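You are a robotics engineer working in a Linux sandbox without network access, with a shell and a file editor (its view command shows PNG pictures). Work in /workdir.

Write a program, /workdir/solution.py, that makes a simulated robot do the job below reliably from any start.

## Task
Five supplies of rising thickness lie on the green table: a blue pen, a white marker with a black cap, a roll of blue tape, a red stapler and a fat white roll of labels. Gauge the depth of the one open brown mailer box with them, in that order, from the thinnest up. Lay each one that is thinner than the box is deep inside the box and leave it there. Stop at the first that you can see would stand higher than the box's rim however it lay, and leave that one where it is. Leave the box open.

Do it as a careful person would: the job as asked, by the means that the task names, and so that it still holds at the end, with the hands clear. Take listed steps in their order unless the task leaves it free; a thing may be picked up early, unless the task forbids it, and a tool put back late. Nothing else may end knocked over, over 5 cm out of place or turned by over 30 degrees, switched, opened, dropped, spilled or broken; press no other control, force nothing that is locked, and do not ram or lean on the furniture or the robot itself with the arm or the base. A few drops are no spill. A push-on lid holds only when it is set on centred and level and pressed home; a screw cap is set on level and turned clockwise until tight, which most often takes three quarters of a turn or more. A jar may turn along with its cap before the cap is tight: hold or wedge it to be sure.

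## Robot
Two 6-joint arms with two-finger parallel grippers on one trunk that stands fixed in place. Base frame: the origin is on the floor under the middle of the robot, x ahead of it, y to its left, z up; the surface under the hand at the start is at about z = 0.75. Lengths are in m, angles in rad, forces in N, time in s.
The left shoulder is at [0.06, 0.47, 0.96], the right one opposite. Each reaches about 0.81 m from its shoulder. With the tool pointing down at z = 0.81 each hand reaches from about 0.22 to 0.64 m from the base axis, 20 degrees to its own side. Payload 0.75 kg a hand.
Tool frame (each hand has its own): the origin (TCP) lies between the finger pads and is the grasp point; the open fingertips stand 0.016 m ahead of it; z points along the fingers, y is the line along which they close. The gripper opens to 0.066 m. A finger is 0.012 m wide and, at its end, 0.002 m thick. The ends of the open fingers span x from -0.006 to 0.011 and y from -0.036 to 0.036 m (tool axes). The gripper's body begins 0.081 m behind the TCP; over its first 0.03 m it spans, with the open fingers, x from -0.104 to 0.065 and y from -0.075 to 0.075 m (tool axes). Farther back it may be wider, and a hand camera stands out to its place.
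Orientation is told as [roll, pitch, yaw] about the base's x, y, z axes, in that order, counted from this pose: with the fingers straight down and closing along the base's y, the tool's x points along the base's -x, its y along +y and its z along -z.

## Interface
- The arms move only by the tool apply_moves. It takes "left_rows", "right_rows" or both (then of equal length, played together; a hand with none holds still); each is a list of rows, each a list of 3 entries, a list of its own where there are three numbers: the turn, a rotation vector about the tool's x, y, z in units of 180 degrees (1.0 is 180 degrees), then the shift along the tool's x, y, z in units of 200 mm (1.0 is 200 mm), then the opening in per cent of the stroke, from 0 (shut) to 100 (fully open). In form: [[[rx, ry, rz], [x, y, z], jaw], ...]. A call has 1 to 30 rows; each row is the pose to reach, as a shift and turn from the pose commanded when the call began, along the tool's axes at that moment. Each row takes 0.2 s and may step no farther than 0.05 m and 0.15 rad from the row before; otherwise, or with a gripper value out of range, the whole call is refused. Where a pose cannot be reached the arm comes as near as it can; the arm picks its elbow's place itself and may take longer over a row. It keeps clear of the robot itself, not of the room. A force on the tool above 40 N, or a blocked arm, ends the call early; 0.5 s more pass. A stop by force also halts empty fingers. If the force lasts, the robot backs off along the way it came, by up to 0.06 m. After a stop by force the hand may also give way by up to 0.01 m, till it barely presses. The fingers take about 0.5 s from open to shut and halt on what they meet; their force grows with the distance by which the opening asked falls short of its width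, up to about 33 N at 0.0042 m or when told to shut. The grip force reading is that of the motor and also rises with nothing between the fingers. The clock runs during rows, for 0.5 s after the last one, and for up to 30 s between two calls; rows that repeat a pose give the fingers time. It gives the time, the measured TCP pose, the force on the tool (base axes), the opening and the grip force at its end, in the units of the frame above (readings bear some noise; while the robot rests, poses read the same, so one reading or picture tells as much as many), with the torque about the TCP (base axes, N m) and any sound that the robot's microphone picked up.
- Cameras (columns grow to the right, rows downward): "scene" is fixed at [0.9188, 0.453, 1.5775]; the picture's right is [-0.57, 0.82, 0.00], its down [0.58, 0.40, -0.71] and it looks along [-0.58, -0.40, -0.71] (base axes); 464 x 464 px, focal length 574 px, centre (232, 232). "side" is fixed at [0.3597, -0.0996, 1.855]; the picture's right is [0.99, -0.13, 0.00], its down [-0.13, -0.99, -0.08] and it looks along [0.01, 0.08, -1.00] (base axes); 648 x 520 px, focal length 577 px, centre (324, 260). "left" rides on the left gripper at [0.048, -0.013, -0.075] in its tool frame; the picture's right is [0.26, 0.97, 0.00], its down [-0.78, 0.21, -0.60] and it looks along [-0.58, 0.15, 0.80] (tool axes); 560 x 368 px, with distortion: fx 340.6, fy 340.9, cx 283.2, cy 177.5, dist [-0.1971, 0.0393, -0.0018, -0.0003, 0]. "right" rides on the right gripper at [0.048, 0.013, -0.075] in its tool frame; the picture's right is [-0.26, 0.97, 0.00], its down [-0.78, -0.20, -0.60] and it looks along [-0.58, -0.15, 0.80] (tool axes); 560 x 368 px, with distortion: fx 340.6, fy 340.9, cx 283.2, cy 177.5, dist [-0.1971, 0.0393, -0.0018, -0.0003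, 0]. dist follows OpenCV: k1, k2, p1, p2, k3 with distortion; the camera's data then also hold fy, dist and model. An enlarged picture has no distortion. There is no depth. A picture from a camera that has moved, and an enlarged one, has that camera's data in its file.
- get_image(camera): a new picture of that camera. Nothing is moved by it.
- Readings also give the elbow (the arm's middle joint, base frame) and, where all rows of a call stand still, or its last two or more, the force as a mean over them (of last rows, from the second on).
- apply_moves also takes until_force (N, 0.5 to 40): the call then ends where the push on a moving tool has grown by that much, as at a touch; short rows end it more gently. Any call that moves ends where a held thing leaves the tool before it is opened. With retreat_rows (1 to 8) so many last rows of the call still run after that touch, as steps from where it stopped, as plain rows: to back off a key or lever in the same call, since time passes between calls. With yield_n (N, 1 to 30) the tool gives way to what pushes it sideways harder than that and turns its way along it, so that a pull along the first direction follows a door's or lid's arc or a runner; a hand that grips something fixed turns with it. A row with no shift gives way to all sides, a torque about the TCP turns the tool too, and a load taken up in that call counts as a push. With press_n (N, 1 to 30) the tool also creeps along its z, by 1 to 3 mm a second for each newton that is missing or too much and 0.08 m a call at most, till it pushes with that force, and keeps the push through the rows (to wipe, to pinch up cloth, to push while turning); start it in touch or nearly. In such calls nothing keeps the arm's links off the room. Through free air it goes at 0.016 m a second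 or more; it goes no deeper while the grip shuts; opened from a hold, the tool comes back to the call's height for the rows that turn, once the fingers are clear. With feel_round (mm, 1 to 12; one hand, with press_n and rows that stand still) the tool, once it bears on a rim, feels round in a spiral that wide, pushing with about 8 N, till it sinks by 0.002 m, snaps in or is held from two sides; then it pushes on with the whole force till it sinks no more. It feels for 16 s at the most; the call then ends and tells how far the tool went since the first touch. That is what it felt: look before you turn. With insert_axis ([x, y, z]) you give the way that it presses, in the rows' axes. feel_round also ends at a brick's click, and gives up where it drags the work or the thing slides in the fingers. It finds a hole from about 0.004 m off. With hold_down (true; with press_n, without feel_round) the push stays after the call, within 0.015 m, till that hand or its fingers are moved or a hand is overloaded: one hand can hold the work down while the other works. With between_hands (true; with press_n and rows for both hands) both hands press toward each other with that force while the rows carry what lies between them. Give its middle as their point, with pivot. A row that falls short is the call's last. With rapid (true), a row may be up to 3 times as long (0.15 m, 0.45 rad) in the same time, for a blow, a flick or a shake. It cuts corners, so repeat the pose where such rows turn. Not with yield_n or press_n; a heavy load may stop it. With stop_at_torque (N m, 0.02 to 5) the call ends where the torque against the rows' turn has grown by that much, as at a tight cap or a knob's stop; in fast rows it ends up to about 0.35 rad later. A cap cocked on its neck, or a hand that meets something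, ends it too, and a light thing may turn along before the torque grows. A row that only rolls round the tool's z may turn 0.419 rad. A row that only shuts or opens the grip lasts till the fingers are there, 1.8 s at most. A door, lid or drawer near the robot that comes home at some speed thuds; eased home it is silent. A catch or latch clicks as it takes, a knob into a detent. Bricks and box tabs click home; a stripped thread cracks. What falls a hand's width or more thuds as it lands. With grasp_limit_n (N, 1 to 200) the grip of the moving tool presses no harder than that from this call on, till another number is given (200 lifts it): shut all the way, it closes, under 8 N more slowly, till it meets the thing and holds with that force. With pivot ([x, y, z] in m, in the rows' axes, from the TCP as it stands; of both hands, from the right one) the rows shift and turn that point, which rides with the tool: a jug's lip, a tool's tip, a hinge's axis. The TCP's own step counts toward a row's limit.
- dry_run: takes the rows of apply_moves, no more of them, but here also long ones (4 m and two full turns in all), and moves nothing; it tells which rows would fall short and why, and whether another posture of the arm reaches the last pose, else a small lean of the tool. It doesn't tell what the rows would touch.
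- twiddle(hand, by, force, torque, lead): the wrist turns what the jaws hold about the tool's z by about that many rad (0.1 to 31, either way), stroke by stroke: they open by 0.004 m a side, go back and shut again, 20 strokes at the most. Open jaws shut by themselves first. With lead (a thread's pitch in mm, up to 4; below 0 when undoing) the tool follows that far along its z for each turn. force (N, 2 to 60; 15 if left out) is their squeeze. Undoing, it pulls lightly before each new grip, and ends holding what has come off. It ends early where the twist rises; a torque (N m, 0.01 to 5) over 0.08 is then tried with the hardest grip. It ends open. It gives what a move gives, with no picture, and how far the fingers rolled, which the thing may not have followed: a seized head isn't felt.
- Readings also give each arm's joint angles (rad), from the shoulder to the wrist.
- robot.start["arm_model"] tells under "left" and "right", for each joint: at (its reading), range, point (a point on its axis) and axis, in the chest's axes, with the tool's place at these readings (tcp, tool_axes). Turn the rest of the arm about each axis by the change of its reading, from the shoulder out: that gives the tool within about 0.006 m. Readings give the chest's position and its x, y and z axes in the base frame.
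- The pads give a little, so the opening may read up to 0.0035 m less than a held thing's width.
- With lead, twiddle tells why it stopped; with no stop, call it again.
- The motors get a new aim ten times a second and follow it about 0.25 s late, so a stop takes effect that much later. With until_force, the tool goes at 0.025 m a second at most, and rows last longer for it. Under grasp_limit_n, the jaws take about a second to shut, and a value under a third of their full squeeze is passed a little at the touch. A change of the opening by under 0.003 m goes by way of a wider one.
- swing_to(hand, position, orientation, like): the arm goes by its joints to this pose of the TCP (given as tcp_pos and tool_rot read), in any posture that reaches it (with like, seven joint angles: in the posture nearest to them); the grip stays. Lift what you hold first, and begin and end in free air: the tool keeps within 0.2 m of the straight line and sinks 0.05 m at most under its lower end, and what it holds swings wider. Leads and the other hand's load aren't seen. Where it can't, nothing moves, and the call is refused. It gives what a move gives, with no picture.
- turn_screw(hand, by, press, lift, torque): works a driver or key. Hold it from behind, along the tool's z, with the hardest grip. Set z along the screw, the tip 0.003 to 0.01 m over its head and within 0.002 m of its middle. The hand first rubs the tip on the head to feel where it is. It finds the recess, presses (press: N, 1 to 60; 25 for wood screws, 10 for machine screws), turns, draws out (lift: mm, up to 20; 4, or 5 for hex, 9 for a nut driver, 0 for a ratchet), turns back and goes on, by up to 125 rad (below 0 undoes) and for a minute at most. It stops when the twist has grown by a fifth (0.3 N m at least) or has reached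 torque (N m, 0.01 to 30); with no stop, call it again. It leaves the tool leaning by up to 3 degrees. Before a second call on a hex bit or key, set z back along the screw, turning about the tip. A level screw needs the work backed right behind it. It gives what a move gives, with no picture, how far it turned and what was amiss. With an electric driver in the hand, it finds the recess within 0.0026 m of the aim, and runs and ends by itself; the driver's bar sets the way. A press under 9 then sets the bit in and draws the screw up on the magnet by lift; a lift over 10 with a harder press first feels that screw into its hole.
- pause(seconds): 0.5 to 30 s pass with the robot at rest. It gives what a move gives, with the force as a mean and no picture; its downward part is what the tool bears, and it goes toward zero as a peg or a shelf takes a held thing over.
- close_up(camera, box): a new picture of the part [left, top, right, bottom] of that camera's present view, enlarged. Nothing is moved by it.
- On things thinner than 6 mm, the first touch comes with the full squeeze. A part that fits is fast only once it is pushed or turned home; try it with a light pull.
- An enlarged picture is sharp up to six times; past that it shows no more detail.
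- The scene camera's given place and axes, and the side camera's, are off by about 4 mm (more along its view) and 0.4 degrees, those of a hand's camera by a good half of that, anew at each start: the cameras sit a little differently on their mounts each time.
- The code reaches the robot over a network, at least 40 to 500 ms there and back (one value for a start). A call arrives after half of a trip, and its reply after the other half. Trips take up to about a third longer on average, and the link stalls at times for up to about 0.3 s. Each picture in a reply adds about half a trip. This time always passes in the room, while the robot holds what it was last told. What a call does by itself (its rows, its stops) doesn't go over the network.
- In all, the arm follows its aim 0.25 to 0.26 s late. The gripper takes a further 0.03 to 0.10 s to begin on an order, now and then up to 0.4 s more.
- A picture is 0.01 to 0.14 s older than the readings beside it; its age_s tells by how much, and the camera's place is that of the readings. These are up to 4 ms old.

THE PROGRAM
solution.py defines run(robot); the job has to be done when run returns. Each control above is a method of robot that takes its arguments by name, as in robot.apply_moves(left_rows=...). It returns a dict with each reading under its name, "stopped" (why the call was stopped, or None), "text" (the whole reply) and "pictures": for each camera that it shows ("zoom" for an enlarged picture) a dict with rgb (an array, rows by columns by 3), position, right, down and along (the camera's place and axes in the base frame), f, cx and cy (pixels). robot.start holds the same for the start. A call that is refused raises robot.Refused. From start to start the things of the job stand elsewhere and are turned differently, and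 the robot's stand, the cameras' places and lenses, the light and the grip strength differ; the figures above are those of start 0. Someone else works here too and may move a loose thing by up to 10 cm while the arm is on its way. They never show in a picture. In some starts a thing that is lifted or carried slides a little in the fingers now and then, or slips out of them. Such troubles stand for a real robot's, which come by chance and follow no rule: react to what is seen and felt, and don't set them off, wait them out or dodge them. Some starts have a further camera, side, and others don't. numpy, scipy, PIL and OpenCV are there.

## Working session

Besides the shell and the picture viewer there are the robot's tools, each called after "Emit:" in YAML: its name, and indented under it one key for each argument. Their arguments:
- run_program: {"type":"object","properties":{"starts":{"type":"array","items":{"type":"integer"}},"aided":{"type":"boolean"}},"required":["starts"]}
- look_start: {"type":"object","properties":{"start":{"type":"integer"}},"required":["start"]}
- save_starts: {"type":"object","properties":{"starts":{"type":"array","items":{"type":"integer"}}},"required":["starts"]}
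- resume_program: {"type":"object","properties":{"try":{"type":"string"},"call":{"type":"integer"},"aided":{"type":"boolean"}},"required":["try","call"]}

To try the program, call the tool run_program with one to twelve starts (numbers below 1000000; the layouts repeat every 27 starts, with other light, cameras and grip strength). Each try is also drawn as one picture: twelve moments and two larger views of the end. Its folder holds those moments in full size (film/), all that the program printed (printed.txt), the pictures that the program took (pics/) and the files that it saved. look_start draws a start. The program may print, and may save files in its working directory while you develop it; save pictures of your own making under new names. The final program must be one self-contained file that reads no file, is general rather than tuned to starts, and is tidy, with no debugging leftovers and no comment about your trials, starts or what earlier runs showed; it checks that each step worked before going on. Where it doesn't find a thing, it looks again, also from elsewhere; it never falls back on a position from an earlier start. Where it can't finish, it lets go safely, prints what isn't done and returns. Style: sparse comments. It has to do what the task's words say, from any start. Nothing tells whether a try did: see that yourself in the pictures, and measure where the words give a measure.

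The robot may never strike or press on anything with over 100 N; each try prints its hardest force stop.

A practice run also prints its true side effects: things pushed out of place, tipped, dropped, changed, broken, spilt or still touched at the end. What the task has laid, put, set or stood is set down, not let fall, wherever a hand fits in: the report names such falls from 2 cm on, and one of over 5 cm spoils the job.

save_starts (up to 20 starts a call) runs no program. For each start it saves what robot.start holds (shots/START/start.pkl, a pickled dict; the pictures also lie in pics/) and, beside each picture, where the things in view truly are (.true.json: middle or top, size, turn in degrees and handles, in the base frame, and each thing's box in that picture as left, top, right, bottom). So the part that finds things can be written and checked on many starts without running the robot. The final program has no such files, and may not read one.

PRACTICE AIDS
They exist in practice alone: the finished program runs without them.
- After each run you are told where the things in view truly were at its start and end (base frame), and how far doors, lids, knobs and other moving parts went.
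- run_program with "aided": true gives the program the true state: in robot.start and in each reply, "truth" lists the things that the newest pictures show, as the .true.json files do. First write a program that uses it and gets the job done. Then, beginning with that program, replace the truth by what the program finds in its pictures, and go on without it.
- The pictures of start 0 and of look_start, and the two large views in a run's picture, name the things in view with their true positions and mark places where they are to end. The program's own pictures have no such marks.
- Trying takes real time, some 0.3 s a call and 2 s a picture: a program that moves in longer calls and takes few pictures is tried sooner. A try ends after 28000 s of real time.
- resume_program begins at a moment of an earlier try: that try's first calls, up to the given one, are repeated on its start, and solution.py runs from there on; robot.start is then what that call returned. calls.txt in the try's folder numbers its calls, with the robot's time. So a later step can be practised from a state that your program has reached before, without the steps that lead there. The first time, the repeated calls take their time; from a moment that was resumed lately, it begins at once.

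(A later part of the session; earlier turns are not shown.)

```bash
cd /workdir && cat src/d_see.py
```

```text
# ---------------------------------------------------------------- pictures

BLUE, RED, WHITE, BLACK, GREEN, CARD, GLARE = range(7)


def ramp(x, low, high):
    return np.clip((x - low) / (high - low), 0, 1)


def white_balance(rgb):
    pixels, gain = rgb[::3, ::3].reshape(-1, 3) + 1.0, np.ones(3)
    for limit in (0.3, 0.15):
        even = pixels * gain
        grey = (np.ptp(even, axis=1) < limit * even.max(1)) & (pixels.max(1) < 245) & (pixels.min(1) > 25)
        if grey.mean() > 0.02:
            gain = np.median(pixels[grey, 1:2] / pixels[grey], 0)
    return np.clip(gain, 0.87, 1.17)


def colours(rgb, gain):
    """How much each pixel is of each colour class, from 0 to 1."""
    r, g, b = np.moveaxis(cv2.GaussianBlur(rgb * gain.astype(np.float32), (0, 0), 0.6), -1, 0)
    top = np.maximum.reduce([r, g, b])
    warm, yellow = (r - g) / (top + 8), (np.minimum(r, g) - b) / (top + 8)
    bright = ramp(rgb.astype(np.float32), 235, 250)
    brown = np.maximum(ramp(warm, 0.04, 0.09), bright[..., 0])
    green = (1 - brown) * ramp(yellow, 0.1, 0.24)
    card = brown * ramp(warm, 0.45, 0.35) * ramp(yellow, 0.07, 0.14)
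    ground = green + card
    usual = np.average(top, weights=ground + 1e-4)
    light = (cv2.blur(top * ground, (61, 61)) + 0.15 * usual) / (cv2.blur(ground, (61, 61)) + 0.15)
    grey = ramp((top - np.minimum.reduce([r, g, b])) / (top + 30), 0.3, 0.16)
    return np.float32([ramp((b - r) / (top + 8), 0.08, 0.3) * ramp((b - g) / (top + 8), 0, 0.15),
                       ramp(warm * (1 + 1.5 * bright[..., 0]), 0.14, 0.3)
                       * ramp(yellow / (1 - 0.5 * bright[..., 0]), 0.12, 0.06),
                       grey * ramp(top / np.minimum(light, 140), 0.9, 1.4),
                       ramp(yellow, 0.3, 0.14) * ramp(abs(r - b) / (top + 30), 0.34, 0.18)
                       * ramp(top / light, 1.0, 0.7),
                       green, card, bright[..., :2].min(-1)])


class View:
    """A picture without distortion, its colours, and the part of it that the arms leave in sight."""

    def __init__(self, camera, picture, reading, gain):
        self.camera, self.rgb, self.f = camera, picture["rgb"], picture["f"]
        self.eye = np.array(picture["position"], float)
        self.axes = np.array([picture[k] for k in ("right", "down", "along")], float).T
        self.centre = np.array([picture["cx"], picture["cy"]]) - 0.5
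        self.clear = np.ones(self.rgb.shape[:2], np.float32)
        if "dist" in picture:
            lens = np.array([[self.f, 0, self.centre[0]], [0, picture["fy"], self.centre[1]], [0, 0, 1]])
            wide = lens.copy()
            wide[0, 0] = wide[1, 1] = self.f = 0.92 * self.f
            self.rgb, self.clear = (cv2.undistort(image, lens, np.array(picture["dist"]), None, wide)
                                    for image in (self.rgb, self.clear))
        self.frame = self.clear.copy()
        for hand in SIDE:
            self.hide_arm(hand, reading)
        self.colour, self.maps = colours(self.rgb, gain), {}
        gleam = np.ones([int(np.clip(0.005 * self.f / (self.eye[2] - TABLE), 3, 15)) | 1] * 2)
        self.colour[BLACK] = cv2.morphologyEx(self.colour[BLACK], cv2.MORPH_CLOSE, gleam)

    def hide_arm(self, hand, reading):
        tool = tool_spheres(hand, reading[hand + "_gripper_width"])
        centres, radii = arm_spheres(hand, joints_of(reading, hand)[None], tool)
        if hand == self.camera:
            centres, radii = placed(tool[:FINGERS], pose_of(reading, hand))[None], tool[:FINGERS, 3] - 0.005
        for centre, radius in zip(centres[0], radii + 0.005):
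            depth = (centre - self.eye) @ self.axes[:, 2]
            if depth > radius + 0.005:
                cv2.circle(self.clear, self.project(centre).round().astype(int).tolist(),
                           int(self.f * radius / depth), 0, -1)

    def cover(self, P):
        """Takes the outline of these points out of sight."""
        hull = cv2.convexHull(self.project(P).round().astype(np.int32))
        for image in (self.clear, *self.colour):
            cv2.fillConvexPoly(image, hull, 0)
            cv2.polylines(image, [hull], True, 0, 3)

    def sees(self, P, box):
        return self.read(self.clear, self.project(P)) * ~box.hides(P, self.eye)

    def project(self, P):
        Q = (P - self.eye) @ self.axes
        return np.where(Q[..., 2:] > 0.01, Q[..., :2] / np.maximum(Q[..., 2:], 0.01) * self.f + self.centre, -99)

    @staticmethod
    def read(image, pixels):
        rows = pixels.reshape(-1, *pixels.shape[-2:]).astype(np.float32)
        values = [cv2.remap(image, rows[k:k + 30000], None, cv2.INTER_LINEAR) for k in range(0, len(rows), 30000)]
        return np.concatenate(values).reshape(pixels.shape[:-1] + image.shape[2:])

    def edges(self, colour, blur):
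        """Strength and doubled direction of the edges in and around a colour."""
        if (colour, blur) not in self.maps:
            logs = cv2.GaussianBlur(np.log(self.rgb.astype(np.float32) + 20), (0, 0), 0.7)
            z = (((cv2.Sobel(logs, -1, 1, 0) + 1j * cv2.Sobel(logs, -1, 0, 1)) / 8) ** 2).mean(-1)
            faint = 0.045 if colour == CARD else 0.02
            z *= cv2.dilate(self.colour[colour], np.ones((5, 5))) * self.clear / (abs(z) + faint ** 2)
            self.maps[colour, blur] = cv2.GaussianBlur(np.float32(np.dstack([z.real, z.imag])), (0, 0), blur)
        return self.maps[colour, blur]

    def support(self, edges, P, ahead):
        """How well an edge runs from each point toward the point ahead of it."""
        pixels = self.project(P)
        u, v = np.moveaxis(self.project(ahead) - pixels, -1, 0)
        found = self.read(edges, pixels)
        return (found[..., 0] * (v * v - u * u) - found[..., 1] * 2 * u * v) / (u * u + v * v + 0.05)


def climb(score, X, spread, rounds, rng, shrink=0.8):
    """Refines each row of X toward a peak of the score."""
    for k in range(rounds):
        Y = X[:, None] + rng.normal(size=(len(X), 32, X.shape[1])) * spread * shrink ** k
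        Y[:, 0] = X
        best = np.argsort(-score(Y.reshape(-1, X.shape[1])).reshape(len(X), -1), 1)[:, :4]
        X = np.array([0.4, 0.3, 0.2, 0.1]) @ np.take_along_axis(Y, best[..., None], 1)
    return X, score(X)


def distinct(X, score, apart, count):
    """The best rows of x, y, yaw that differ from each other."""
    picks = []
    while len(picks) < count and np.isfinite(score.max()):
        picks.append(X[score.argmax()])
        alike = (norm(X[:, :2] - picks[-1][:2]) < apart) & (abs(wrap(X[:, 2] - picks[-1][2])) < 0.4)
        score = np.where(alike, -np.inf, score)
    return np.array(picks)


# ---------------------------------------------------------------- finding the things

# A contour sample: centre, tangent, outward direction, half sizes and rounding of its section, colour, weight.
def rod(start, end, radius, colour, count, heights, half=(0, 0, 0), outer=(1, 1)):
    def at(x):
        return x, 0, np.interp(x, np.linspace(start, end, len(heights)), heights)

    rows = [(*at(x), 1, 0, 0, 0, s, 0, *half, radius, colour, 1)
            for x in np.linspace(start, end, 2 * count + 1)[1::2] for s in (-1, 1)]
    tall = radius + half[2]
    return rows + [(*np.add(at(x), (0, 0, tall * (1 - free))), 0, 1, 0, s, 0, 0, 0, 0, 0.7 * tall * free, 0, colour, 2)
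                   for x, s, free in zip((start, end), (-1, 1), outer)]


def ring(radius, low, high, colour, count, outward=1):
    return [(radius * c, radius * s, (low + high) / 2, -s, c, 0, outward * c, outward * s, 0,
             0, 0, (high - low) / 2, 0, colour, 1)
            for c, s in ((math.cos(a), math.sin(a)) for a in np.arange(count) * 2 * math.pi / count)]


CONTOUR = {name: np.array(rows) for name, rows in {
    "pen": rod(-0.062, 0.02, 0.0048, BLUE, 8, [0.005], outer=(1, 0))
    + rod(0.02, 0.054, 0.005, BLACK, 2, [0.005], outer=(0, 1)),
    "marker": rod(-0.058, 0.021, 0.0083, WHITE, 6, [0.009], outer=(0, 0))
    + rod(0.021, 0.0675, 0.009, BLACK, 4, [0.009], outer=(0, 1))
    + rod(-0.0675, -0.058, 0.0083, BLACK, 1, [0.009], outer=(1, 0)),
    "tape": ring(0.056, 0, 0.025, BLUE, 18) + ring(0.041, 0.025, 0.025, BLUE, 12, -1),
    "stapler": rod(-0.071, 0.069, 0.007, RED, 9, [0.046, 0.047, 0.044, 0.039, 0.033], (0, 0.009, 0.003))
    + [(x, 0, 0.004, -1, 0, 0, 0, 0, -1, 0, 0.018, 0.003, 0, BLACK, 1) for x in (-0.06, -0.04, 0, 0.04, 0.06)],
    "labels": ring(0.045, 0, 0.106, WHITE, 20) + ring(0.044, 0.106, 0.106, WHITE, 18)
    + [(0, 0, z, 0, 0, 1, s, s, 0, 0, 0, 0, 0.045, WHITE, 1) for z in (0.025, 0.055, 0.085) for s in (-1, 1)]}.items()}
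# A point of one colour by which a thing is first noticed, and how wide the thing is there.
ANCHOR = {"pen": (BLUE, (-0.02, 0, 0.005), 0.01), "marker": (BLACK, (0.044, 0, 0.009), 0.018),
          "tape": (BLUE, (0.048, 0, 0.025), 0.016), "stapler": (RED, (0, 0, 0.044), 0.03),
          "labels": (WHITE, (0, 0, 0.09), 0.03)}
SWUNG = 0.7
TRUST = {"side": 1, "scene": 0.5}
GROUND = np.stack(np.meshgrid(np.arange(0.15, 0.9, 0.004), np.arange(-0.66, 0.66, 0.004), indexing="ij"), -1)


def poses_of(X):
    return X[:, [0, 1, 3]], turn(2, X[:, 2])


def contour(name, eye, poses):
    """Points of the thing's outline and their outward directions, for each pose."""
    model, (p, R) = CONTOUR[name], poses
    rays = model[:, :3] - (eye - p)[:, None] @ R
    out = np.cross(model[:, 3:6], rays)
    out *= (np.sign((out * model[:, 6:9]).sum(-1)) / (norm(out) + 1e-9))[..., None]
    points = model[:, :3] + np.sign(out) * model[:, 9:12] + out * model[:, 12:13]
    R = np.swapaxes(R, 1, 2)
    return points @ R + p[:, None], out @ R


def match(name, view, poses, reaches, box=None):
    """Evidence for the thing at each pose (1 for all of its outline, below 0 for a clash) and its share in sight."""
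    model = CONTOUR[name]
    tints, weights = model[:, 13], model[:, 14] / model[:, 14].sum()
    points, out = contour(name, view.eye, poses)
    total = 0
    for reach in reaches:
        inner, outer = view.project(points - reach * out), view.project(points + reach * out)
        fit = np.zeros(points.shape[:2])
        for colour in np.unique(tints).astype(int):
            mine = tints == colour
            fit[:, mine] = view.read(view.colour[colour], inner[:, mine])
            if name == "labels":
                edges = view.edges(WHITE, round(0.3 * reach * view.f / (view.eye[2] - TABLE), 1))
                on, within = (view.support(edges, P, P + 0.005 * model[:, 3:6])
                              for P in (points, points - (reach + 0.005) * out))
                fit *= ramp(on - np.maximum(within, 0), 0, 0.5)
            else:
                fit[:, mine] *= 1 - view.read(view.colour[colour], outer[:, mine])
        if name not in BORE:
            sides = np.flatnonzero(model[:, 3] == 1).reshape(-1, 2)
            fit[:, sides] = 0.35 * fit[:, sides] + 0.65 * fit[:, sides].min(-1, keepdims=True)
        total = total + fit / len(reaches)
    seen = view.read(view.clear, inner) * view.read(view.clear, outer)
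    if view.camera in SIDE and name != "labels":
        seen = seen * (1 - 0.8 * view.read(view.colour[GLARE], np.where((tints == WHITE)[:, None], outer, inner)))
        seen = np.maximum(seen, total * (tints != BLACK) * (view.read(view.frame, outer) > 0.99))
    if name == "stapler":
        seen[:, tints == BLACK] *= ramp(-(out[:, tints == BLACK] * poses[1][:, None, :, 2]).sum(-1), 0.15, 0.3)
    if box:
        seen = seen * ~box.hides(points, view.eye)
    return (seen * (total - 0.3)) @ weights / 0.7, seen @ weights


def best_fits(name, view, X, count, rng, box, doubt=lambda X: 0):
    """Refines the best of these rows of x, y, yaw, z; returns them, best first, with evidence and share in sight."""
    wide = min(0.4 * ANCHOR[name][2], 0.008)
    score = np.concatenate([match(name, view, poses_of(X[k:k + 4000]), [wide])[0] for k in range(0, len(X), 4000)])
    X = distinct(X, score - doubt(X), 0.015, count)
    fine = max(0.0015, 1.3 * norm(X[0, [0, 1, 3]] - view.eye) / view.f)
    reaches = [min(fine, wide), wide]
    spread = np.array([0.004, 0.004, 0.07 * (name not in BORE), 0.003 * (view.camera in SIDE)])
    X, _ = climb(lambda Y: match(name, view, poses_of(Y), reaches)[0] - ((Y[:, 3] - TABLE) / 0.05) ** 2 - doubt(Y),
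                 X, spread, 10, rng)
    score, share = match(name, view, poses_of(X), reaches, box)
    order = np.argsort(doubt(X) - score)
    return X[order], score[order], share[order]


def sight(name, view, rng, box):
    """Likely poses of a thing anywhere in one picture."""
    colour, anchor, width = ANCHOR[name]
    step = max(int(width / 0.012), 1)
    cells = GROUND[::step, ::step]
    P = np.dstack([cells, np.full(cells.shape[:2], TABLE + anchor[2])])
    tint = view.read(view.colour[colour] * view.clear, view.project(P))
    size = int(3.5 * width / 0.004 / step) | 1
    stands_out = tint if name == "labels" else cv2.blur(tint, (2, 2)) * 0.3 + tint * 0.7 - cv2.blur(tint, (size, size))
    stands_out[(P[..., 0] > 0.72) & (box.inset(P) < 0)] = 0
    order = np.argsort(-stands_out, None)[:9000 if name == "labels" else 500]
    spots = P.reshape(-1, 3)[order[stands_out.flat[order] > 0.15]]
    if not len(spots):
        return []
    yaws = np.arange(0, 2 * math.pi, {"labels": 9, "tape": 0.25}.get(name, 0.15))
    feet = (spots[:, None] - turn(2, yaws) @ np.array(anchor)).reshape(-1, 3)
    X = np.c_[feet[:, :2], np.tile(yaws, len(spots)) * (name not in BORE), feet[:, 2]]
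    X, score, _ = best_fits(name, view, X, 8, rng, box)
    return list(X[score > (0.1 if name == "labels" else 0.15)][:3])


def track(name, view, x, reach, rng, box):
    """The thing's pose near an expected one, the evidence for it, and the share of it that is in sight."""
    across, along = (np.linspace(-reach, reach, 2 * round(reach / step) + 1) for step in (0.003, 0.007))
    yaws = [0] if name in BORE else np.arange(-4, 5) * 2.5 * reach
    flips = [0, math.pi] if name == "stapler" else [0]
    a, b, yaw, flip = (grid.ravel() for grid in np.meshgrid(along, across, yaws, flips))
    X = x + np.c_[np.c_[a, b] @ turn(2, -x[2])[:2, :2], yaw + flip, 0 * a]

    def doubt(Y):
        turned_round = (np.cos(Y[:, 2] - x[2]) < 0) * (view.camera in SIDE)
        return 0.08 * (norm(Y[:, :2] - x[:2]) / reach) ** 2 + 0.03 * turned_round

    return [part[0] for part in best_fits(name, view, X, 2 + len(flips), rng, box, doubt)]


def in_hand(name, view, tool, held, rng, settled):
    """A held thing's pose in the tool frame: how it was gripped or, once that is settled, how it has swung since."""
    def moved(X):
        R = turn(1, X[..., 3]) @ turn(2, X[..., 4])
        return compose((PINCH + X[..., :3], R), (held[0] - PINCH, held[1]))

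    def score(X):
        return match(name, view, compose(tool, moved(X)), reaches)[0] - ((X / leeway) ** 2).sum(1)

    reaches = [0.0012, min(0.4 * ANCHOR[name][2], 0.008)]
    leeway = np.array([0.05, 0.006, 0.03, 8, 0.15] if settled else [0.1, 0.025, 0.025, 0.3, 0.4])
    spread = np.array([0.004, 0.0005, 0.002, 0.08, 0.01] if settled else [0.005, 0.0025, 0.002, 0.01, 0.03])
    X = np.outer(np.arange(-7, 8), [0, 0, 0, 0.25, 0] if settled else [0.007, 0, 0, 0, 0])
    X, value = climb(score, X, spread, 12, rng)
    x = X[np.argmax(value + 0.06 * (abs(X[:, 3]) < SWUNG))]
    DEBUG("   in hand", np.round(x * (1000, 1000, 1000, 1, 1), 2), np.round(value, 2))
    return moved(x), x[0], x[3], value.max()


def identify(name, views, rng, box, belief):
    """The pose on which the pictures agree best, and the evidence for it, to which belief(pose) adds."""
    options = [(None, 0)]
    for guess in [x for view in views for x in sight(name, view, rng, box)]:
        X, scores, _ = map(np.array, zip(*(track(name, view, guess, 0.018, rng, box) for view in views)))
        weights = np.maximum(scores, 0.01) ** 2 * [TRUST.get(view.camera, 0.1) for view in views]
        x = X[weights.argmax()].copy()
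        X[:, 2] = x[2] + wrap(X[:, 2] - x[2], math.pi)
        x[:3] = np.average(X[:, :3], 0, weights)
        options.append((x, scores.max() + 0.6 * (np.maximum(scores, -0.25).sum() - scores.max()) + belief(x)))
    return max(options, key=lambda option: option[1])


def outline(name, x):
    length, width, height = SIZE[name]
    flat = [(a * length / 2, b * width / 2) for a in (-1, 1) for b in (-1, 1)]
    if name in BORE:
        flat = turn(2, np.arange(16) * math.pi / 8)[:, :2, 0] * length / 2
    return placed(np.array([(a, b, z) for a, b in flat for z in (0, height)]), flat_pose(*x))


def signed_distance(mask):
    if not mask.any():
        return np.ones(mask.shape)
    return (ndimage.distance_transform_edt(~mask) - ndimage.distance_transform_edt(mask)) * World.CELL


def map_table(world, views):
    """Notes where the table is bare and where other goods lie on it."""
    seen, green = np.zeros((2, *World.SHAPE), bool)
    for view in views:
        for part in world.box.parts():
            view.cover(part)
        pixels = view.project(World.CELLS)
        here = view.read(view.clear, pixels) > 0.99
        seen |= here
        green |= here & (cv2.blur(view.read(view.colour[GREEN], pixels), (3, 3)) > 0.55)
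    green = ndimage.binary_opening(green, iterations=2)
    past_edge = np.maximum.accumulate(ndimage.maximum_filter1d(green, 41, 1), 0)
    goods = ndimage.binary_opening(seen & ~green & past_edge, iterations=5)
    near_things = np.zeros(World.SHAPE, bool)
    for name, pose in world.things.items():
        near_things |= thing_distance(name, local(World.CELLS, pose)) < 0.03
    world.clutter = signed_distance(goods & ~near_things)
    table = ndimage.binary_closing(green | near_things & past_edge, iterations=3)
    world.bare = -signed_distance(table)


# ---------------------------------------------------------------- finding the box

def along_lines(lines):
    """Points every few centimetres on the lines, and the lines' directions there."""
    rows = []
    for a, b in np.array(lines):
        count = round(norm(b - a) / 0.04)
        rows += [(a + t * (b - a), (b - a) / norm(b - a)) for t in (np.arange(count) + 0.5) / count]
    return np.array(rows)


BODY_EDGES = along_lines(
    [((s * x, -y, z), (s * x, y, z)) for s in (-1, 1)
     for x, y, z in ((0.176, 0.15, RIM), (0.162, 0.14, RIM), (0.162, 0.14, FLOOR), (0.176, 0.15, TABLE))]
    + [((-0.162, y, z), (0.162, y, z)) for y, z in ((-0.146, RIM), (-0.1405, RIM), (-0.1405, FLOOR), (-0.146, TABLE),
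                                                    (0.1405, FLOOR), (0.151, TABLE), (0.143, RIM))])
LID_EDGES = along_lines(
    [((-0.18, 0.38, 0), (0.18, 0.38, 0))]
    + [line for s in (-1, 1) for line in (((s * 0.17, 0, 0), (s * 0.17, 0.3, 0)),
                                          ((s * 0.168, 0.03, 0.066), (s * 0.168, 0.26, 0.066)),
                                          ((s * 0.18, 0.305, 0), (s * 0.18, 0.375, 0)))])
BODY_FACES = np.array([(x, y, z) for x in (-0.145, 0, 0.145) for y in (-0.125, 0, 0.125) for z in (FLOOR, RIM)])
LID_FACES = np.array([(x, y, 0) for x in (-0.15, -0.05, 0.05, 0.15) for y in (0.08, 0.17, 0.26, 0.36)])


def box_points(X, body, lid):
    """Model points in the base frame, for rows of x, y, yaw, lid angle and extra height of the rim."""
    rise = X[:, 4, None, None] * UP
    points = np.concatenate([body + rise * (body[:, 2:] > RIM - 0.01),
                             lid @ np.swapaxes(lid_axes(X[:, 3]), 1, 2) + HINGE + rise], 1)
    return points @ turn(2, -X[:, 2]) + X[:, None, [0, 1, 1]] * (1, 1, 0)


def box_match(view, edges, X, use=slice(None)):
    """Edge support, summed over the chosen model points, and how much of the box's faces is not cardboard."""
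    support = view.support(edges, *(box_points(X, *(e[:, 0] + t * e[:, 1] for e in (BODY_EDGES, LID_EDGES)))[:, use]
                                    for t in (0, 0.005)))
    other = view.read((1 - view.colour[CARD]) * view.clear, view.project(box_points(X, BODY_FACES, LID_FACES)))
    return support.sum(1) / 100 - 0.6 * other.mean(1)


def box_in_sight(view, x):
    return ~Box(*x[:4]).hides(box_points(x[None, :5], BODY_EDGES[:, 0], LID_EDGES[:, 0])[0], view.eye)


def fit_box(view, X, rng):
    """Refines guesses of the box in one picture; returns them with their scores."""
    rough, sharp = view.edges(CARD, 2.5), view.edges(CARD, 0.6)
    fitted = []
    for x in X:
        for edges, spread in ((rough, (0.008, 0.008, 0.04, 0, 0)), (sharp, (0.003, 0.003, 0.012, 0.012, 0))):
            use = box_in_sight(view, x)
            (x,), (score,) = climb(lambda Y: box_match(view, edges, Y, use), x[None], np.array(spread), 10, rng)
        fitted.append((*x, score))
    return np.array(fitted)


def guess_box(views, rng):
    def scorer(blur, gain, use):
        edges = [view.edges(CARD, blur) * gain for view in views]
        return lambda X: sum(box_match(view, e, X, use) for view, e in zip(views, edges))

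    grid = np.meshgrid(np.arange(0.4, 0.85, 0.016), np.arange(-0.3, 0.3, 0.016), np.arange(64) * math.pi / 32,
                       [OPEN_LID], [0])
    X = np.stack(grid, -1).reshape(-1, 5)
    X = distinct(X, np.concatenate(list(map(scorer(3.5, 3, slice(0, None, 3)), np.array_split(X, 30)))), 0.025, 80)
    X, score = climb(scorer(1.5, 1, slice(None)), X, np.array([0.01, 0.01, 0.05, 0, 0]), 8, rng)
    return distinct(X, score, 0.012, 12)


def locate_box(views, rng, known=None):
    """The box's place, lid angle and depth as all pictures together show them, and the score of that."""
    fixed = [view for view in views if view.camera not in SIDE]
    X = guess_box(fixed, rng) if known is None else np.array([[*known.state, 0], [*known.state[:3], 3.05, 0]])
    for jitter in (0.008, 0):
        fits = np.array([fit_box(view, X, rng) for view in views])
        scores = fits[..., 5] - (norm(fits[..., :2] - np.median(fits[:len(fixed), :, :2], 0)) / 0.1) ** 2
        best = np.average(scores, 0, [1 if view in fixed else 0.5 for view in views]).argmax()
        fits = fits[:len(fixed), best]
        weights = np.maximum(fits[:, 5], 0.01) ** 2 * [TRUST[view.camera] for view in fixed]
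        x = np.average(fits[:, :5], 0, weights)
        X = np.vstack([fits[:, :5], x + rng.normal(size=(7, 5)) * jitter * (1, 1, 2, 1, 0)])
        views = fixed
    depths = [climb(lambda Y: box_match(view, view.edges(CARD, 0.6), Y, box_in_sight(view, fit)) - (Y[:, 4] / 0.03) ** 2,
                    fit[None, :5], np.array([0.001, 0.001, 0.003, 0.003, 0.003]), 10, rng)[0][0, 4]
              for view, fit in zip(fixed, fits)]
    x[3] += 0.6 * (OPEN_LID - x[3]) * (abs(x[3] - OPEN_LID) < 0.06)
    return Box(*x[:4]), RIM - FLOOR + np.average(depths, 0, weights), fits[:, 5].max()
```

```bash
cd /workdir && cat ed.py show.sh brief.sh t_rel.py t_plan.py v_pics.py; ls runs | tail -20; ls runs/023_start36
```

```text
def sub(f,a,b):
    s=open(f).read(); assert s.count(a)==1,(f,a,s.count(a)); open(f,'w').write(s.replace(a,b))
def between(f,a,b,new):
    s=open(f).read(); i=s.index(a); j=s.index(b,i); open(f,'w').write(s[:i]+new+s[j:])
K,W,P,S,A,J,X=['/workdir/src/'+n+'.py' for n in ('a_kin','b_world','c_plan','d_see','e_arm','f_job','x_debug')]
grep -v -E "^(left_|right_|chest|t:|stops|.*joints allow)" $1/log.txt | cut -c1-190
for d in "$@"; do echo "== $d"; grep -E "Trying|Done|Not done|Traceback|Error|unswing" $d/log.txt | cut -c1-150; grep -E "^  swing" $d/log.txt | awk '{ if ($2>0.25 || $2<-0.25) print }'; grep "^go" $d/log.txt | tr -d '[]' | awk '{ if (m=="" || $4<m) m=$4 } END {print "min room", m}'; done
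import glob,re,sys
H={'pen':.005,'marker':.009,'tape':.0125,'stapler':.016}
rows=[]
for d in sorted(sum([glob.glob(f'runs/{a}*/log.txt') for a in sys.argv[1:]],[])):
    name=None; z=0
    for l in open(d):
        if l.startswith('====='): name=l.split()[1]
        m=re.search(r'lay at \[(.*)\] sink (\S+)',l)
        if m: z=float(m[1].split()[-1]); sink=float(m[2])
        m=re.search(r'before release.*z \[(\S+), (\S+)\]',l)
        if m and z>0.751:
            a,b=float(m[1]),float(m[2]); rows.append((round(1000*((a+b)/2-0.753-H[name])),round(1000*(a-0.753)),round(sink*1000),name,d[5:-8]))
rows.sort(reverse=True)
print('drop gap planned')
for r in rows:
    if r[0]>=17: print(*r,end=' | ')
import numpy as np
print(len(rows), 'gap mean/sd/max',np.mean([r[1] for r in rows]),np.std([r[1] for r in rows]),max(r[1] for r in rows))
from lib import *
import lib
VERBOSE[0]=False
rng=np.random.default_rng(0)
for s in [int(a) for a in sys.argv[1:]]:
    W=World(); W.box=truebox(s); T=truth(s)
    for n in ORDER:
        if NAMES[n] in T: W.things[n]=flat_pose(*T[NAMES[n]]['centre'][:2],math.radians(T[NAMES[n]]['yaw']))
    V=views(s); map_table(W,[V['side'],V['scene']])
    for h in SIDE: W.set_arm(h,inverse(h,np.array([0.05,0.2*SIDE[h],0.97]),turn(2,-SIDE[h]*1.57)@DOWN)[0])
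    P=Planner(W,rng); t=time.time(); names=list(ORDER[:4]); print('==',s,np.degrees(W.box.state[2]).round())
    for k,n in enumerate(names):
        Y,site=P.plan(names[k:])
        X=P.plans[n]; h=hand_of(X); tool,pose,rest,sink=laying(n,X,P.site()); q,ok=inverse(h,*tool)
        C,r=arm_spheres(h,q[None],tool_spheres(h,WIDTH[n]+LET_GO)); Q=local(C[0],W.box.pose); Q[:,0]=abs(Q[:,0])
        a=(Box.body_distance(Q)-r).min(); b=(Box.lid_distance(Q,W.box.state[3])-r).min()
        B=thing_spheres(n); gap=(placed(B,pose)[:,2]-B[:,3]).min()-FLOOR; near=(W.loose_distance(placed(B,rest),(n,))-B[:,3]).min()
        pc=P.pick_cost(n,Y[None],W.things[n])[0]
        print(f'{n:8s}{h:6s} wall {a*1e3:3.0f} lid {b*1e3:3.0f} sink {sink*1e3:3.0f} gap {gap*1e3:2.0f} near {near*1e3:3.0f} e {q[2]:.2f} val {P.values[n]:5.2f} lv {int(X[LEVEL]>0)} u {X[ALONG]*1000:3.0f} lean {X[LEAN]:5.2f} sl {X[SLOPE]:5.2f} ro {X[ROLL]:5.2f} | pick {pc:5.2f} tilt {Y[TILT]:5.2f} {"RELAY" if X[RELAY]>0 else ""}',flush=True)
        W.things[n]=rest
    print('   time',round(time.time()-t))
from lib import *
ims=[]
for a in sys.argv[1:]:
    run,n=a.split(':'); f,g=runpic('runs/'+run,int(n)); im=cv2.imread(g); im=cv2.resize(im,(460,int(460*im.shape[0]/im.shape[1])),interpolation=cv2.INTER_AREA); cv2.putText(im,a,(4,14),0,.5,(255,0,255),1); ims.append(im)
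cv2.imwrite('v/c2.png',grid(ims,3))
017_start19
017_start25
017_start3
017_start9
018_start3
019_start3
020_start3
021_start3
022_start1
022_start25
022_start3
022_start9
023_start3
023_start30
023_start36
023_start44
023_start47
023_start52
023_start53
023_start9
calls.txt
film
film.png
log.txt
pics
printed.txt
r000_start.pkl
r005_side.pkl
r006_scene.pkl
r008_left.pkl
r019_left.pkl
r028_side.pkl
r029_scene.pkl
r030_left.pkl
r038_left.pkl
r041_left.pkl
r047_side.pkl
r048_scene.pkl
r050_right.pkl
r062_right.pkl
r066_side.pkl
r067_scene.pkl
r068_right.pkl
r079_right.pkl
r082_right.pkl
r085_side.pkl
r086_scene.pkl
r089_left.pkl
r099_left.pkl
r107_side.pkl
r108_scene.pkl
r109_left.pkl
r118_left.pkl
r121_left.pkl
r127_side.pkl
r128_scene.pkl
r129_side.pkl
r130_scene.pkl
r133_left.pkl
r143_left.pkl
r151_side.pkl
r152_scene.pkl
r153_left.pkl
r164_side.pkl
r165_scene.pkl
r166_left.pkl
r178_side.pkl
r179_scene.pkl
r180_left.pkl
r189_left.pkl
r192_left.pkl
r194_side.pkl
r195_scene.pkl
r198_left.pkl
r208_left.pkl
r215_side.pkl
r216_scene.pkl
r217_left.pkl
r231_left.pkl
r234_left.pkl
r240_side.pkl
r241_scene.pkl
r243_right.pkl
r253_right.pkl
r256_side.pkl
r257_scene.pkl
r258_right.pkl
r268_right.pkl
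r271_right.pkl
r273_side.pkl
r274_scene.pkl
r276_left.pkl
r286_left.pkl
r292_side.pkl
r293_scene.pkl
r295_left.pkl
r306_left.pkl
r312_side.pkl
r313_scene.pkl
r314_left.pkl
r322_left.pkl
r325_left.pkl
r329_side.pkl
r330_scene.pkl
r333_left.pkl
r337_right.pkl
r341_left.pkl
r345_right.pkl
r348_left.pkl
r350_left.pkl
r353_right.pkl
r356_right.pkl
r364_left.pkl
r368_left.pkl
r370_left.pkl
r373_right.pkl
r376_left.pkl
r386_right.pkl
r416_side.pkl
r417_scene.pkl
r422_left.pkl
r424_left.pkl
r427_left.pkl
r431_right.pkl
r434_left.pkl
r438_right.pkl
r442_left.pkl
r446_right.pkl
r451_left.pkl
r454_left.pkl
r460_right.pkl
r464_left.pkl
r468_left.pkl
r473_right.pkl
r476_left.pkl
r482_right.pkl
r485_right.pkl
r488_left.pkl
r492_right.pkl
r494_right.pkl
r496_side.pkl
r497_scene.pkl
r499_right.pkl
r504_left.pkl
r507_left.pkl
r511_right.pkl
r513_right.pkl
solution.py
```

```bash
cd /workdir && sh show.sh runs/023_start36 | sed -n '/===== tape/,$p' | grep -v -E "lower|relaxed|in hand|^ +\[" | head -150 | cut -c1-170; cat runs/023_start36/printed.txt | tail -30 | cut -c1-200
```

```text
===== tape
box [ 0.687 -0.009] [ 96.7 112.8] 0.0793 0.61 False | err [ 3. -0.] -0.3 lid 114.2
  spot tape [0.298 0.354 0.    0.75 ] 1.77 | err [1. 1.] 0 tilt 0 z [0.75, 0.775]
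  spot stapler [ 0.249 -0.287  8.637  0.75 ] 1.19 | err [2. 1.] -178 tilt 0 z [0.75, 0.782]
  spot labels [ 0.354 -0.451  0.     0.75 ] 1.2 | err [ 1. -1.] 0 tilt 0 z [0.75, 0.856]
  spot marker [0.628 0.036 2.178 0.75 ] 1.2 | err [ 3. -2.] -1 tilt 18 z [0.75, 0.773]
  spot pen [0.642 0.072 5.222 0.75 ] 0.91 | err [4. 1.] -1 tilt 18 z [0.752, 0.765]
   plan stapler [ 0.087  1.     0.31   0.392  0.009 -0.432  0.    -0.15   0.119  0.006 -2.575 -0.6    0.1  ] 10.83
   plan tape [ 0.31  -1.     0.679  0.296  0.    -0.038 -1.321 -0.     0.089  0.047  2.965 -0.7    0.583] 13.3
go left room [  57.   40.   87. 1012.] ends [120. 105.] len 735 s e [0.16 2.29]
  follow tape [-0.6 -6.1  0.  -2.1] 0.57 0.58 | err [ 0. -5.] 0 tilt 0 z [0.75, 0.775]
  width 0.017 short -0.6
  lay at [ 0.625  0.014 -2.064  0.753] sink 0.039
go left room [10. 37. 20. 46.] ends [66. 10.] len 867 s e [1.08 0.45]
box [ 0.687 -0.009] [ 96.7 112.8] 0.0798 0.55 False | err [3. 0.] -0.3 lid 114.2
  swing 0.03 0.39 planned slope -0.7 | err [ 17. -22.] 0 tilt 47 z [0.816, 0.945]
go left room [ 3. 24. 21. 74.] ends [10.  5.] len 327 s e [1.12 0.61]
Trying again: the tape met something before it was down.
   plan tape [ 0.31   0.     0.679  0.296  0.    -0.038 -1.321 -0.     0.089  0.046  2.968 -0.7    0.585] 14.75
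  lay at [ 0.626  0.014 -2.062  0.753] sink 0.039
go left room [ 7. 21. 21. 70.] ends [ 9. 10.] len 357 s e [1.08 0.46]
box [ 0.687 -0.009] [ 96.7 112.9] 0.0795 0.55 False | err [3. 0.] -0.3 lid 114.3
  swing -0.07 0.34 planned slope -0.7 | err [ 17. -23.] 0 tilt 45 z [0.82, 0.945]
go left room [ 3. 24. 22. 74.] ends [10.  5.] len 342 s e [1.12 0.61]
Trying again: the tape met something before it was down.
   plan tape [ 0.31   0.     0.679  0.296  0.    -0.038 -1.321 -0.     0.1    0.043  3.28  -0.7    0.316] 15.75
   relay tape [ 0.31   0.     0.679  0.296  0.    -0.038 -1.321 -0.    -0.065  0.42   2.105  0.     0.   ] 0.0
  lay at [0.334 0.446 2.105 0.75 ] sink 0.0
go left room [ 6. 21. 34. 60.] ends [  7. 102.] len 1047 s e [-0.14  2.42]
box [ 0.687 -0.009] [ 96.7 113. ] 0.0794 0.6 False | err [ 3. -0.] -0.3 lid 114.5
  swing -0.19 0.31 planned slope 0.0 | err [-3. -2.] 0 tilt 4 z [0.842, 0.877]
go left room [ 66.  33.  87. 110.] ends [102.  66.] len 138 s e [0.08 2.49]
  before release 0.0156 | err [-7.  2.] 0 tilt 0 z [0.75, 0.776]
  follow tape [ 7.1 -4.5  0.   0.7] 0.6 0.62 | err [ 0. -3.] 0 tilt 0 z [0.75, 0.775]
go left room [  51.   26.   89. 1012.] ends [ 71. 120.] len 744 s e [-0.24  2.14]
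box [ 0.687 -0.009] [ 96.7 113. ] 0.0795 0.61 False | err [ 3. -0.] -0.3 lid 114.5
  spot tape [0.342 0.445 0.    0.75 ] 1.77 | err [1. 1.] 0 tilt 0 z [0.75, 0.775]
  spot stapler [ 0.248 -0.287  2.354  0.75 ] 1.19 | err [1. 1.] -178 tilt 0 z [0.75, 0.782]
  spot labels [ 0.354 -0.451  0.     0.75 ] 1.19 | err [ 1. -1.] 0 tilt 0 z [0.75, 0.856]
  spot marker [0.628 0.035 2.163 0.75 ] 1.25 | err [ 3. -1.] -2 tilt 0 z [0.753, 0.771]
  spot pen [0.642 0.072 5.226 0.75 ] 0.92 | err [4. 1.] -1 tilt 18 z [0.752, 0.765]
   plan stapler [ 0.087  1.     0.31   0.392  0.009 -0.432  0.    -0.15   0.119  0.006 -2.575 -0.6    0.1  ] 10.94
   plan tape [ 0.31  -1.     0.679  0.296  0.    -0.017 -1.667 -0.02   0.099  0.043  3.215 -0.7    0.367] 15.89
go left room [  68.   40.   92. 1012.] ends [120.  89.] len 834 s e [0.25 2.15]
  follow tape [ 0.5 -4.   0.  -4.1] 0.63 0.72 | err [ 1. -3.] 0 tilt 0 z [0.75, 0.775]
  width 0.0177 short -0.7
  lay at [ 0.624  0.024 -1.674  0.753] sink 0.036
go left room [ 7. 39. 27. 42.] ends [90.  7.] len 834 s e [1.1 0.5]
box [ 0.687 -0.009] [ 96.6 113. ] 0.0797 0.53 False | err [ 3. -0.] -0.4 lid 114.5
  swing 0.09 0.26 planned slope -0.7 | err [ 16. -19.] 0 tilt 41 z [0.79, 0.897]
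go left room [ 4. 26. 29. 61.] ends [7. 4.] len 348 s e [1.13 0.57]
  before release 0.0156 | err [ 11. -10.] 0 tilt 28 z [0.763, 0.856]
  follow tape [-10.2 -10.2   0.    8.2] 0.45 0.67 | err [  6. -12.] 0 tilt 15 z [0.749, 0.81]
===== stapler
go left room [   3.   75.   36. 1012.] ends [  3. 120.] len 1218 s e [-0.24  2.14]
box [ 0.687 -0.009] [ 96.7 113.2] 0.0795 0.61 False | err [ 3. -0.] -0.3 lid 114.9
  spot tape [0.613 0.028 0.    0.75 ] 1.26 | err [5. 2.] 0 tilt 15 z [0.749, 0.81]
  spot stapler [ 0.248 -0.287  2.352  0.75 ] 1.19 | err [1. 1.] -178 tilt 0 z [0.75, 0.782]
  spot labels [ 0.354 -0.451  0.     0.75 ] 1.2 | err [ 1. -1.] 0 tilt 0 z [0.75, 0.856]
  spot marker None 0 
  spot pen [0.644 0.071 5.213 0.75 ] 0.45 | err [6. 0.] -1 tilt 18 z [0.752, 0.765]
   plan stapler [ 0.087  1.     0.31   0.392  0.007 -0.41   0.    -0.147  0.119  0.01  -2.596 -0.6    0.098] 10.24
   relay stapler [-0.316  0.    -0.894 -0.969 -0.004 -0.472  0.    -0.    -0.041  0.081  0.962  0.     0.   ] 0.18
go right room [  48.   37.   85. 1012.] ends [91. 59.] len 735 s e [0.11 2.31]
  follow stapler [-13.5  -5.2   4.2   1.7] 0.41 0.63 | err [-12.  -4.] -174 tilt 0 z [0.75, 0.782]
  width 0.0377 short -0.6
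  lay at [0.339 0.109 0.962 0.75 ] sink 0.0
go right room [10. 32. 86. 42.] ends [10. 63.] len 681 s e [0.61 1.4 ]
box [ 0.687 -0.009] [ 96.7 113.1] 0.0795 0.61 False | err [ 3. -0.] -0.3 lid 114.9
  swing -0.2 0.25 planned slope 0.0 | err [25. 49.] -178 tilt 6 z [0.846, 0.885]
go right room [ 56.  35. 112. 103.] ends [63. 59.] len 177 s e [0.89 1.12]
  before release 0.0373 | err [-9.  6.] -176 tilt 4 z [0.75, 0.785]
  follow stapler [  1.5   0.3 180.8   3.3] 0.65 0.7 | err [-7.  5.] 5 tilt 0 z [0.75, 0.782]
go right room [  50.   25.  111. 1012.] ends [63. 91.] len 615 s e [-0.24  2.14]
box [ 0.687 -0.009] [ 96.6 113.1] 0.0795 0.61 False | err [ 3. -0.] -0.4 lid 114.9
  spot tape [0.613 0.028 0.    0.75 ] 1.29 | err [5. 2.] 0 tilt 15 z [0.749, 0.81]
  spot stapler [0.345 0.104 7.189 0.75 ] 1.26 | err [-2.  0.] -179 tilt 0 z [0.75, 0.782]
  spot labels [ 0.354 -0.449  0.     0.75 ] 1.29 | err [1. 1.] 0 tilt 0 z [0.75, 0.856]
  spot marker [ 0.191 -0.556  2.217  0.75 ] 0.14 | err [-431. -591.] 1 tilt 19 z [0.751, 0.774]
  spot pen [0.644 0.072 5.229 0.75 ] 0.45 | err [6. 1.] -0 tilt 18 z [0.752, 0.765]
   plan stapler [ 0.087 -1.     0.31   0.392  0.007 -0.412  0.    -0.011  0.118  0.009 -2.597 -0.6    0.1  ] 9.08
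go left room [  64.   39.   82. 1012.] ends [120.  65.] len 585 s e [0.61 1.44]
  follow stapler [ -8.5 -10.  179.5   2.2] 0.71 0.74 | err [-10. -10.] 0 tilt 0 z [0.75, 0.782]
  width 0.0332 short -2.3
  lay at [0.71  0.052 2.162 0.753] sink 0.037
go left room [20. 39. 61. 35.] ends [63. 20.] len 984 s e [1.02 0.66]
   TEXT 288 stopped in row 18 (left hand): the held thing left the tool; the commanded pose is now the measured one
STOP t: 674.5
stopped in row 18 (left hand): the held thing left the tool; the commanded pose is now the measured one
Trying again: the left arm halted (stopped in row 18 (left hand): the held thing left the tool; the commanded pose is now the measured one).
go left room [  34.   75.  101. 1012.] ends [ 34. 120.] len 651 s e [-0.24  2.14]
box [ 0.687 -0.009] [ 96.6 113.1] 0.0793 0.61 False | err [ 3. -0.] -0.4 lid 114.9
  spot tape [0.613 0.028 0.    0.75 ] 1.28 | err [5. 2.] 0 tilt 15 z [0.749, 0.81]
  spot stapler [0.293 0.29  5.671 0.75 ] 1.23 | err [3. 1.] -1 tilt 0 z [0.75, 0.782]
  spot labels [ 0.354 -0.45   0.     0.75 ] 1.29 | err [1. 0.] 0 tilt 0 z [0.75, 0.856]
  spot marker None 0 
  spot pen [0.645 0.071 5.225 0.75 ] 0.45 | err [7. 0.] -1 tilt 18 z [0.752, 0.765]
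   plan stapler [ 0.193 -0.307 -0.504  0.081 -0.01   0.428  0.     0.002  0.119  0.012  0.529  0.6   -0.083] 9.48
go left room [  53.   39.  110. 1012.] ends [120.  61.] len 561 s e [0.31 1.98]
  follow stapler [ -5.5 -10.1   2.8   2. ] 0.5 0.67 | err [-3. -9.] 2 tilt 0 z [0.75, 0.782]
  width 0.0323 short -3.8
  lay at [0.706 0.053 2.159 0.753] sink 0.037
go left room [20. 45. 68. 35.] ends [42. 20.] len 747 s e [1.  0.7]
box [ 0.687 -0.009] [ 96.7 113.1] 0.0794 0.53 False | err [3. 0.] -0.3 lid 114.9
  swing 0.66 0.01 planned slope 0.6 | err [-12.   6.] 158 tilt 101 z [0.847, 1.001]
go left room [12. 51. 54. 34.] ends [20. 12.] len 213 s e [1.09 0.75]
  before release 0.0345 | err [-12.   9.] 160 tilt 101 z [0.756, 0.91]
  follow stapler [ 27.4  12.2 163.2  -1.8] -0.03 0.64 | err [ 7. 24.] -13 tilt 95 z [0.75, 0.904]
go left room [  11.   74.   70. 1012.] ends [ 11. 120.] len 1173 s e [-0.24  2.14]
box [ 0.688 -0.011] [ 96.6 116.4] 0.0796 0.58 False | err [ 3. -1.] -0.4 lid 116.4
  spot tape [0.613 0.025 0.    0.75 ] 1.26 | err [4. 1.] 0 tilt 15 z [0.749, 0.81]
  spot stapler None 0 
  spot labels [ 0.354 -0.449  0.     0.75 ] 1.3 | err [1. 1.] 0 tilt 0 z [0.75, 0.856]
  spot marker [ 0.191 -0.553  2.208  0.75 ] 0.15 | err [-432. -586.] 0 tilt 18 z [0.751, 0.774]
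  spot pen [0.644 0.067 5.224 0.75 ] 0.4 | err [ 5. -2.] -1 tilt 18 z [0.752, 0.765]
  search {'stapler'} [0.65 0.06 0.75] left
go left room [  39.  119.   90. 1012.] ends [101.  40.] len 987 s e [0.57 1.18]
  spot stapler None 0 
  search {'stapler'} [ 0.23 -0.54  0.75] right
go left room [  37.  145.   91. 1012.] ends [ 40. 101.] len 1041 s e [-0.24  2.14]
go right room [  45.  137.   95. 1012.] ends [ 73. 111.] len 1146 s e [-0.12  1.88]
  spot stapler None 0 
  search {'stapler'} [0.62 0.09 0.75] left
go right room [  45.  137.   95. 1012.] ends [111.  73.] len 1146 s e [-0.24  2.14]
go left room [  39.  102.   88. 1012.] ends [101.  44.] len 996 s e [0.63 1.11]
  spot stapler None 0 
  search {'stapler'} [ 0.23 -0.54  0.75] right
go left room [  39.  104.   88. 1012.] ends [ 44. 101.] len 996 s e [-0.24  2.14]
go right room [  46.  144.   77. 1012.] ends [ 73. 111.] len 1161 s e [-0.26  2.  ]
  spot stapler None 0 
  search {'stapler'} [0.32 0.06 0.75] left
go right room [  46.  144.   77. 1012.] ends [111.  73.] len 1161 s e [-0.24  2.14]
go left room [  29.  177.   78. 1012.] ends [101.  29.] len 600 s e [0.48 1.04]
  spot stapler None 0 
  search {'stapler'} [0.32 0.42 0.75] left
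go left room [  29.  177.   78. 1012.] ends [29. 80.] len 717 s e [0.15 1.56]
  spot stapler None 0 
  search {'stapler'} [ 0.32 -0.24  0.75] right
go left room [  45.  177.   92. 1012.] ends [ 80. 101.] len 783 s e [-0.24  2.14]
go right room [  36.  177.   97. 1012.] ends [73. 36.] len 519 s e [0.3  1.36]
  spot stapler None 0 
  search {'stapler'} [ 0.56 -0.15  0.75] right
go right room [  29.  177.   70. 1012.] ends [36. 29.] len 837 s e [0.69 0.86]
  spot stapler None 0 
  search {'stapler'} [0.53 0.09 0.75] left
go right room [  29.  177.   70. 1012.] ends [29. 73.] len 1143 s e [-0.24  2.14]
go left room [  39.  155.   28. 1012.] ends [101.  43.] len 1209 s e [0.93 0.49]
  spot stapler None 0 
  search {'stapler'} [0.26 0.24 0.75] left
go left room [  24.  153.   29. 1012.] ends [43. 24.] len 729 s e [-0.02  1.72]
The box is 79 mm deep: it takes the pen, marker, tape, stapler.
Trying again: the tape met something before it was down.
Trying again: the tape met something before it was down.
Trying again: the left arm halted (stopped in row 18 (left hand): the held thing left the tool; the commanded pose is now the measured one).
Trying again: the left arm halted (stopped in row 6 (left hand): the force on the tool passed its limit at 40 N (the readings are from after the stop); the commanded pose is now the measured one).
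Trying again: not found: stapler.
Not done: not in the box: stapler
```

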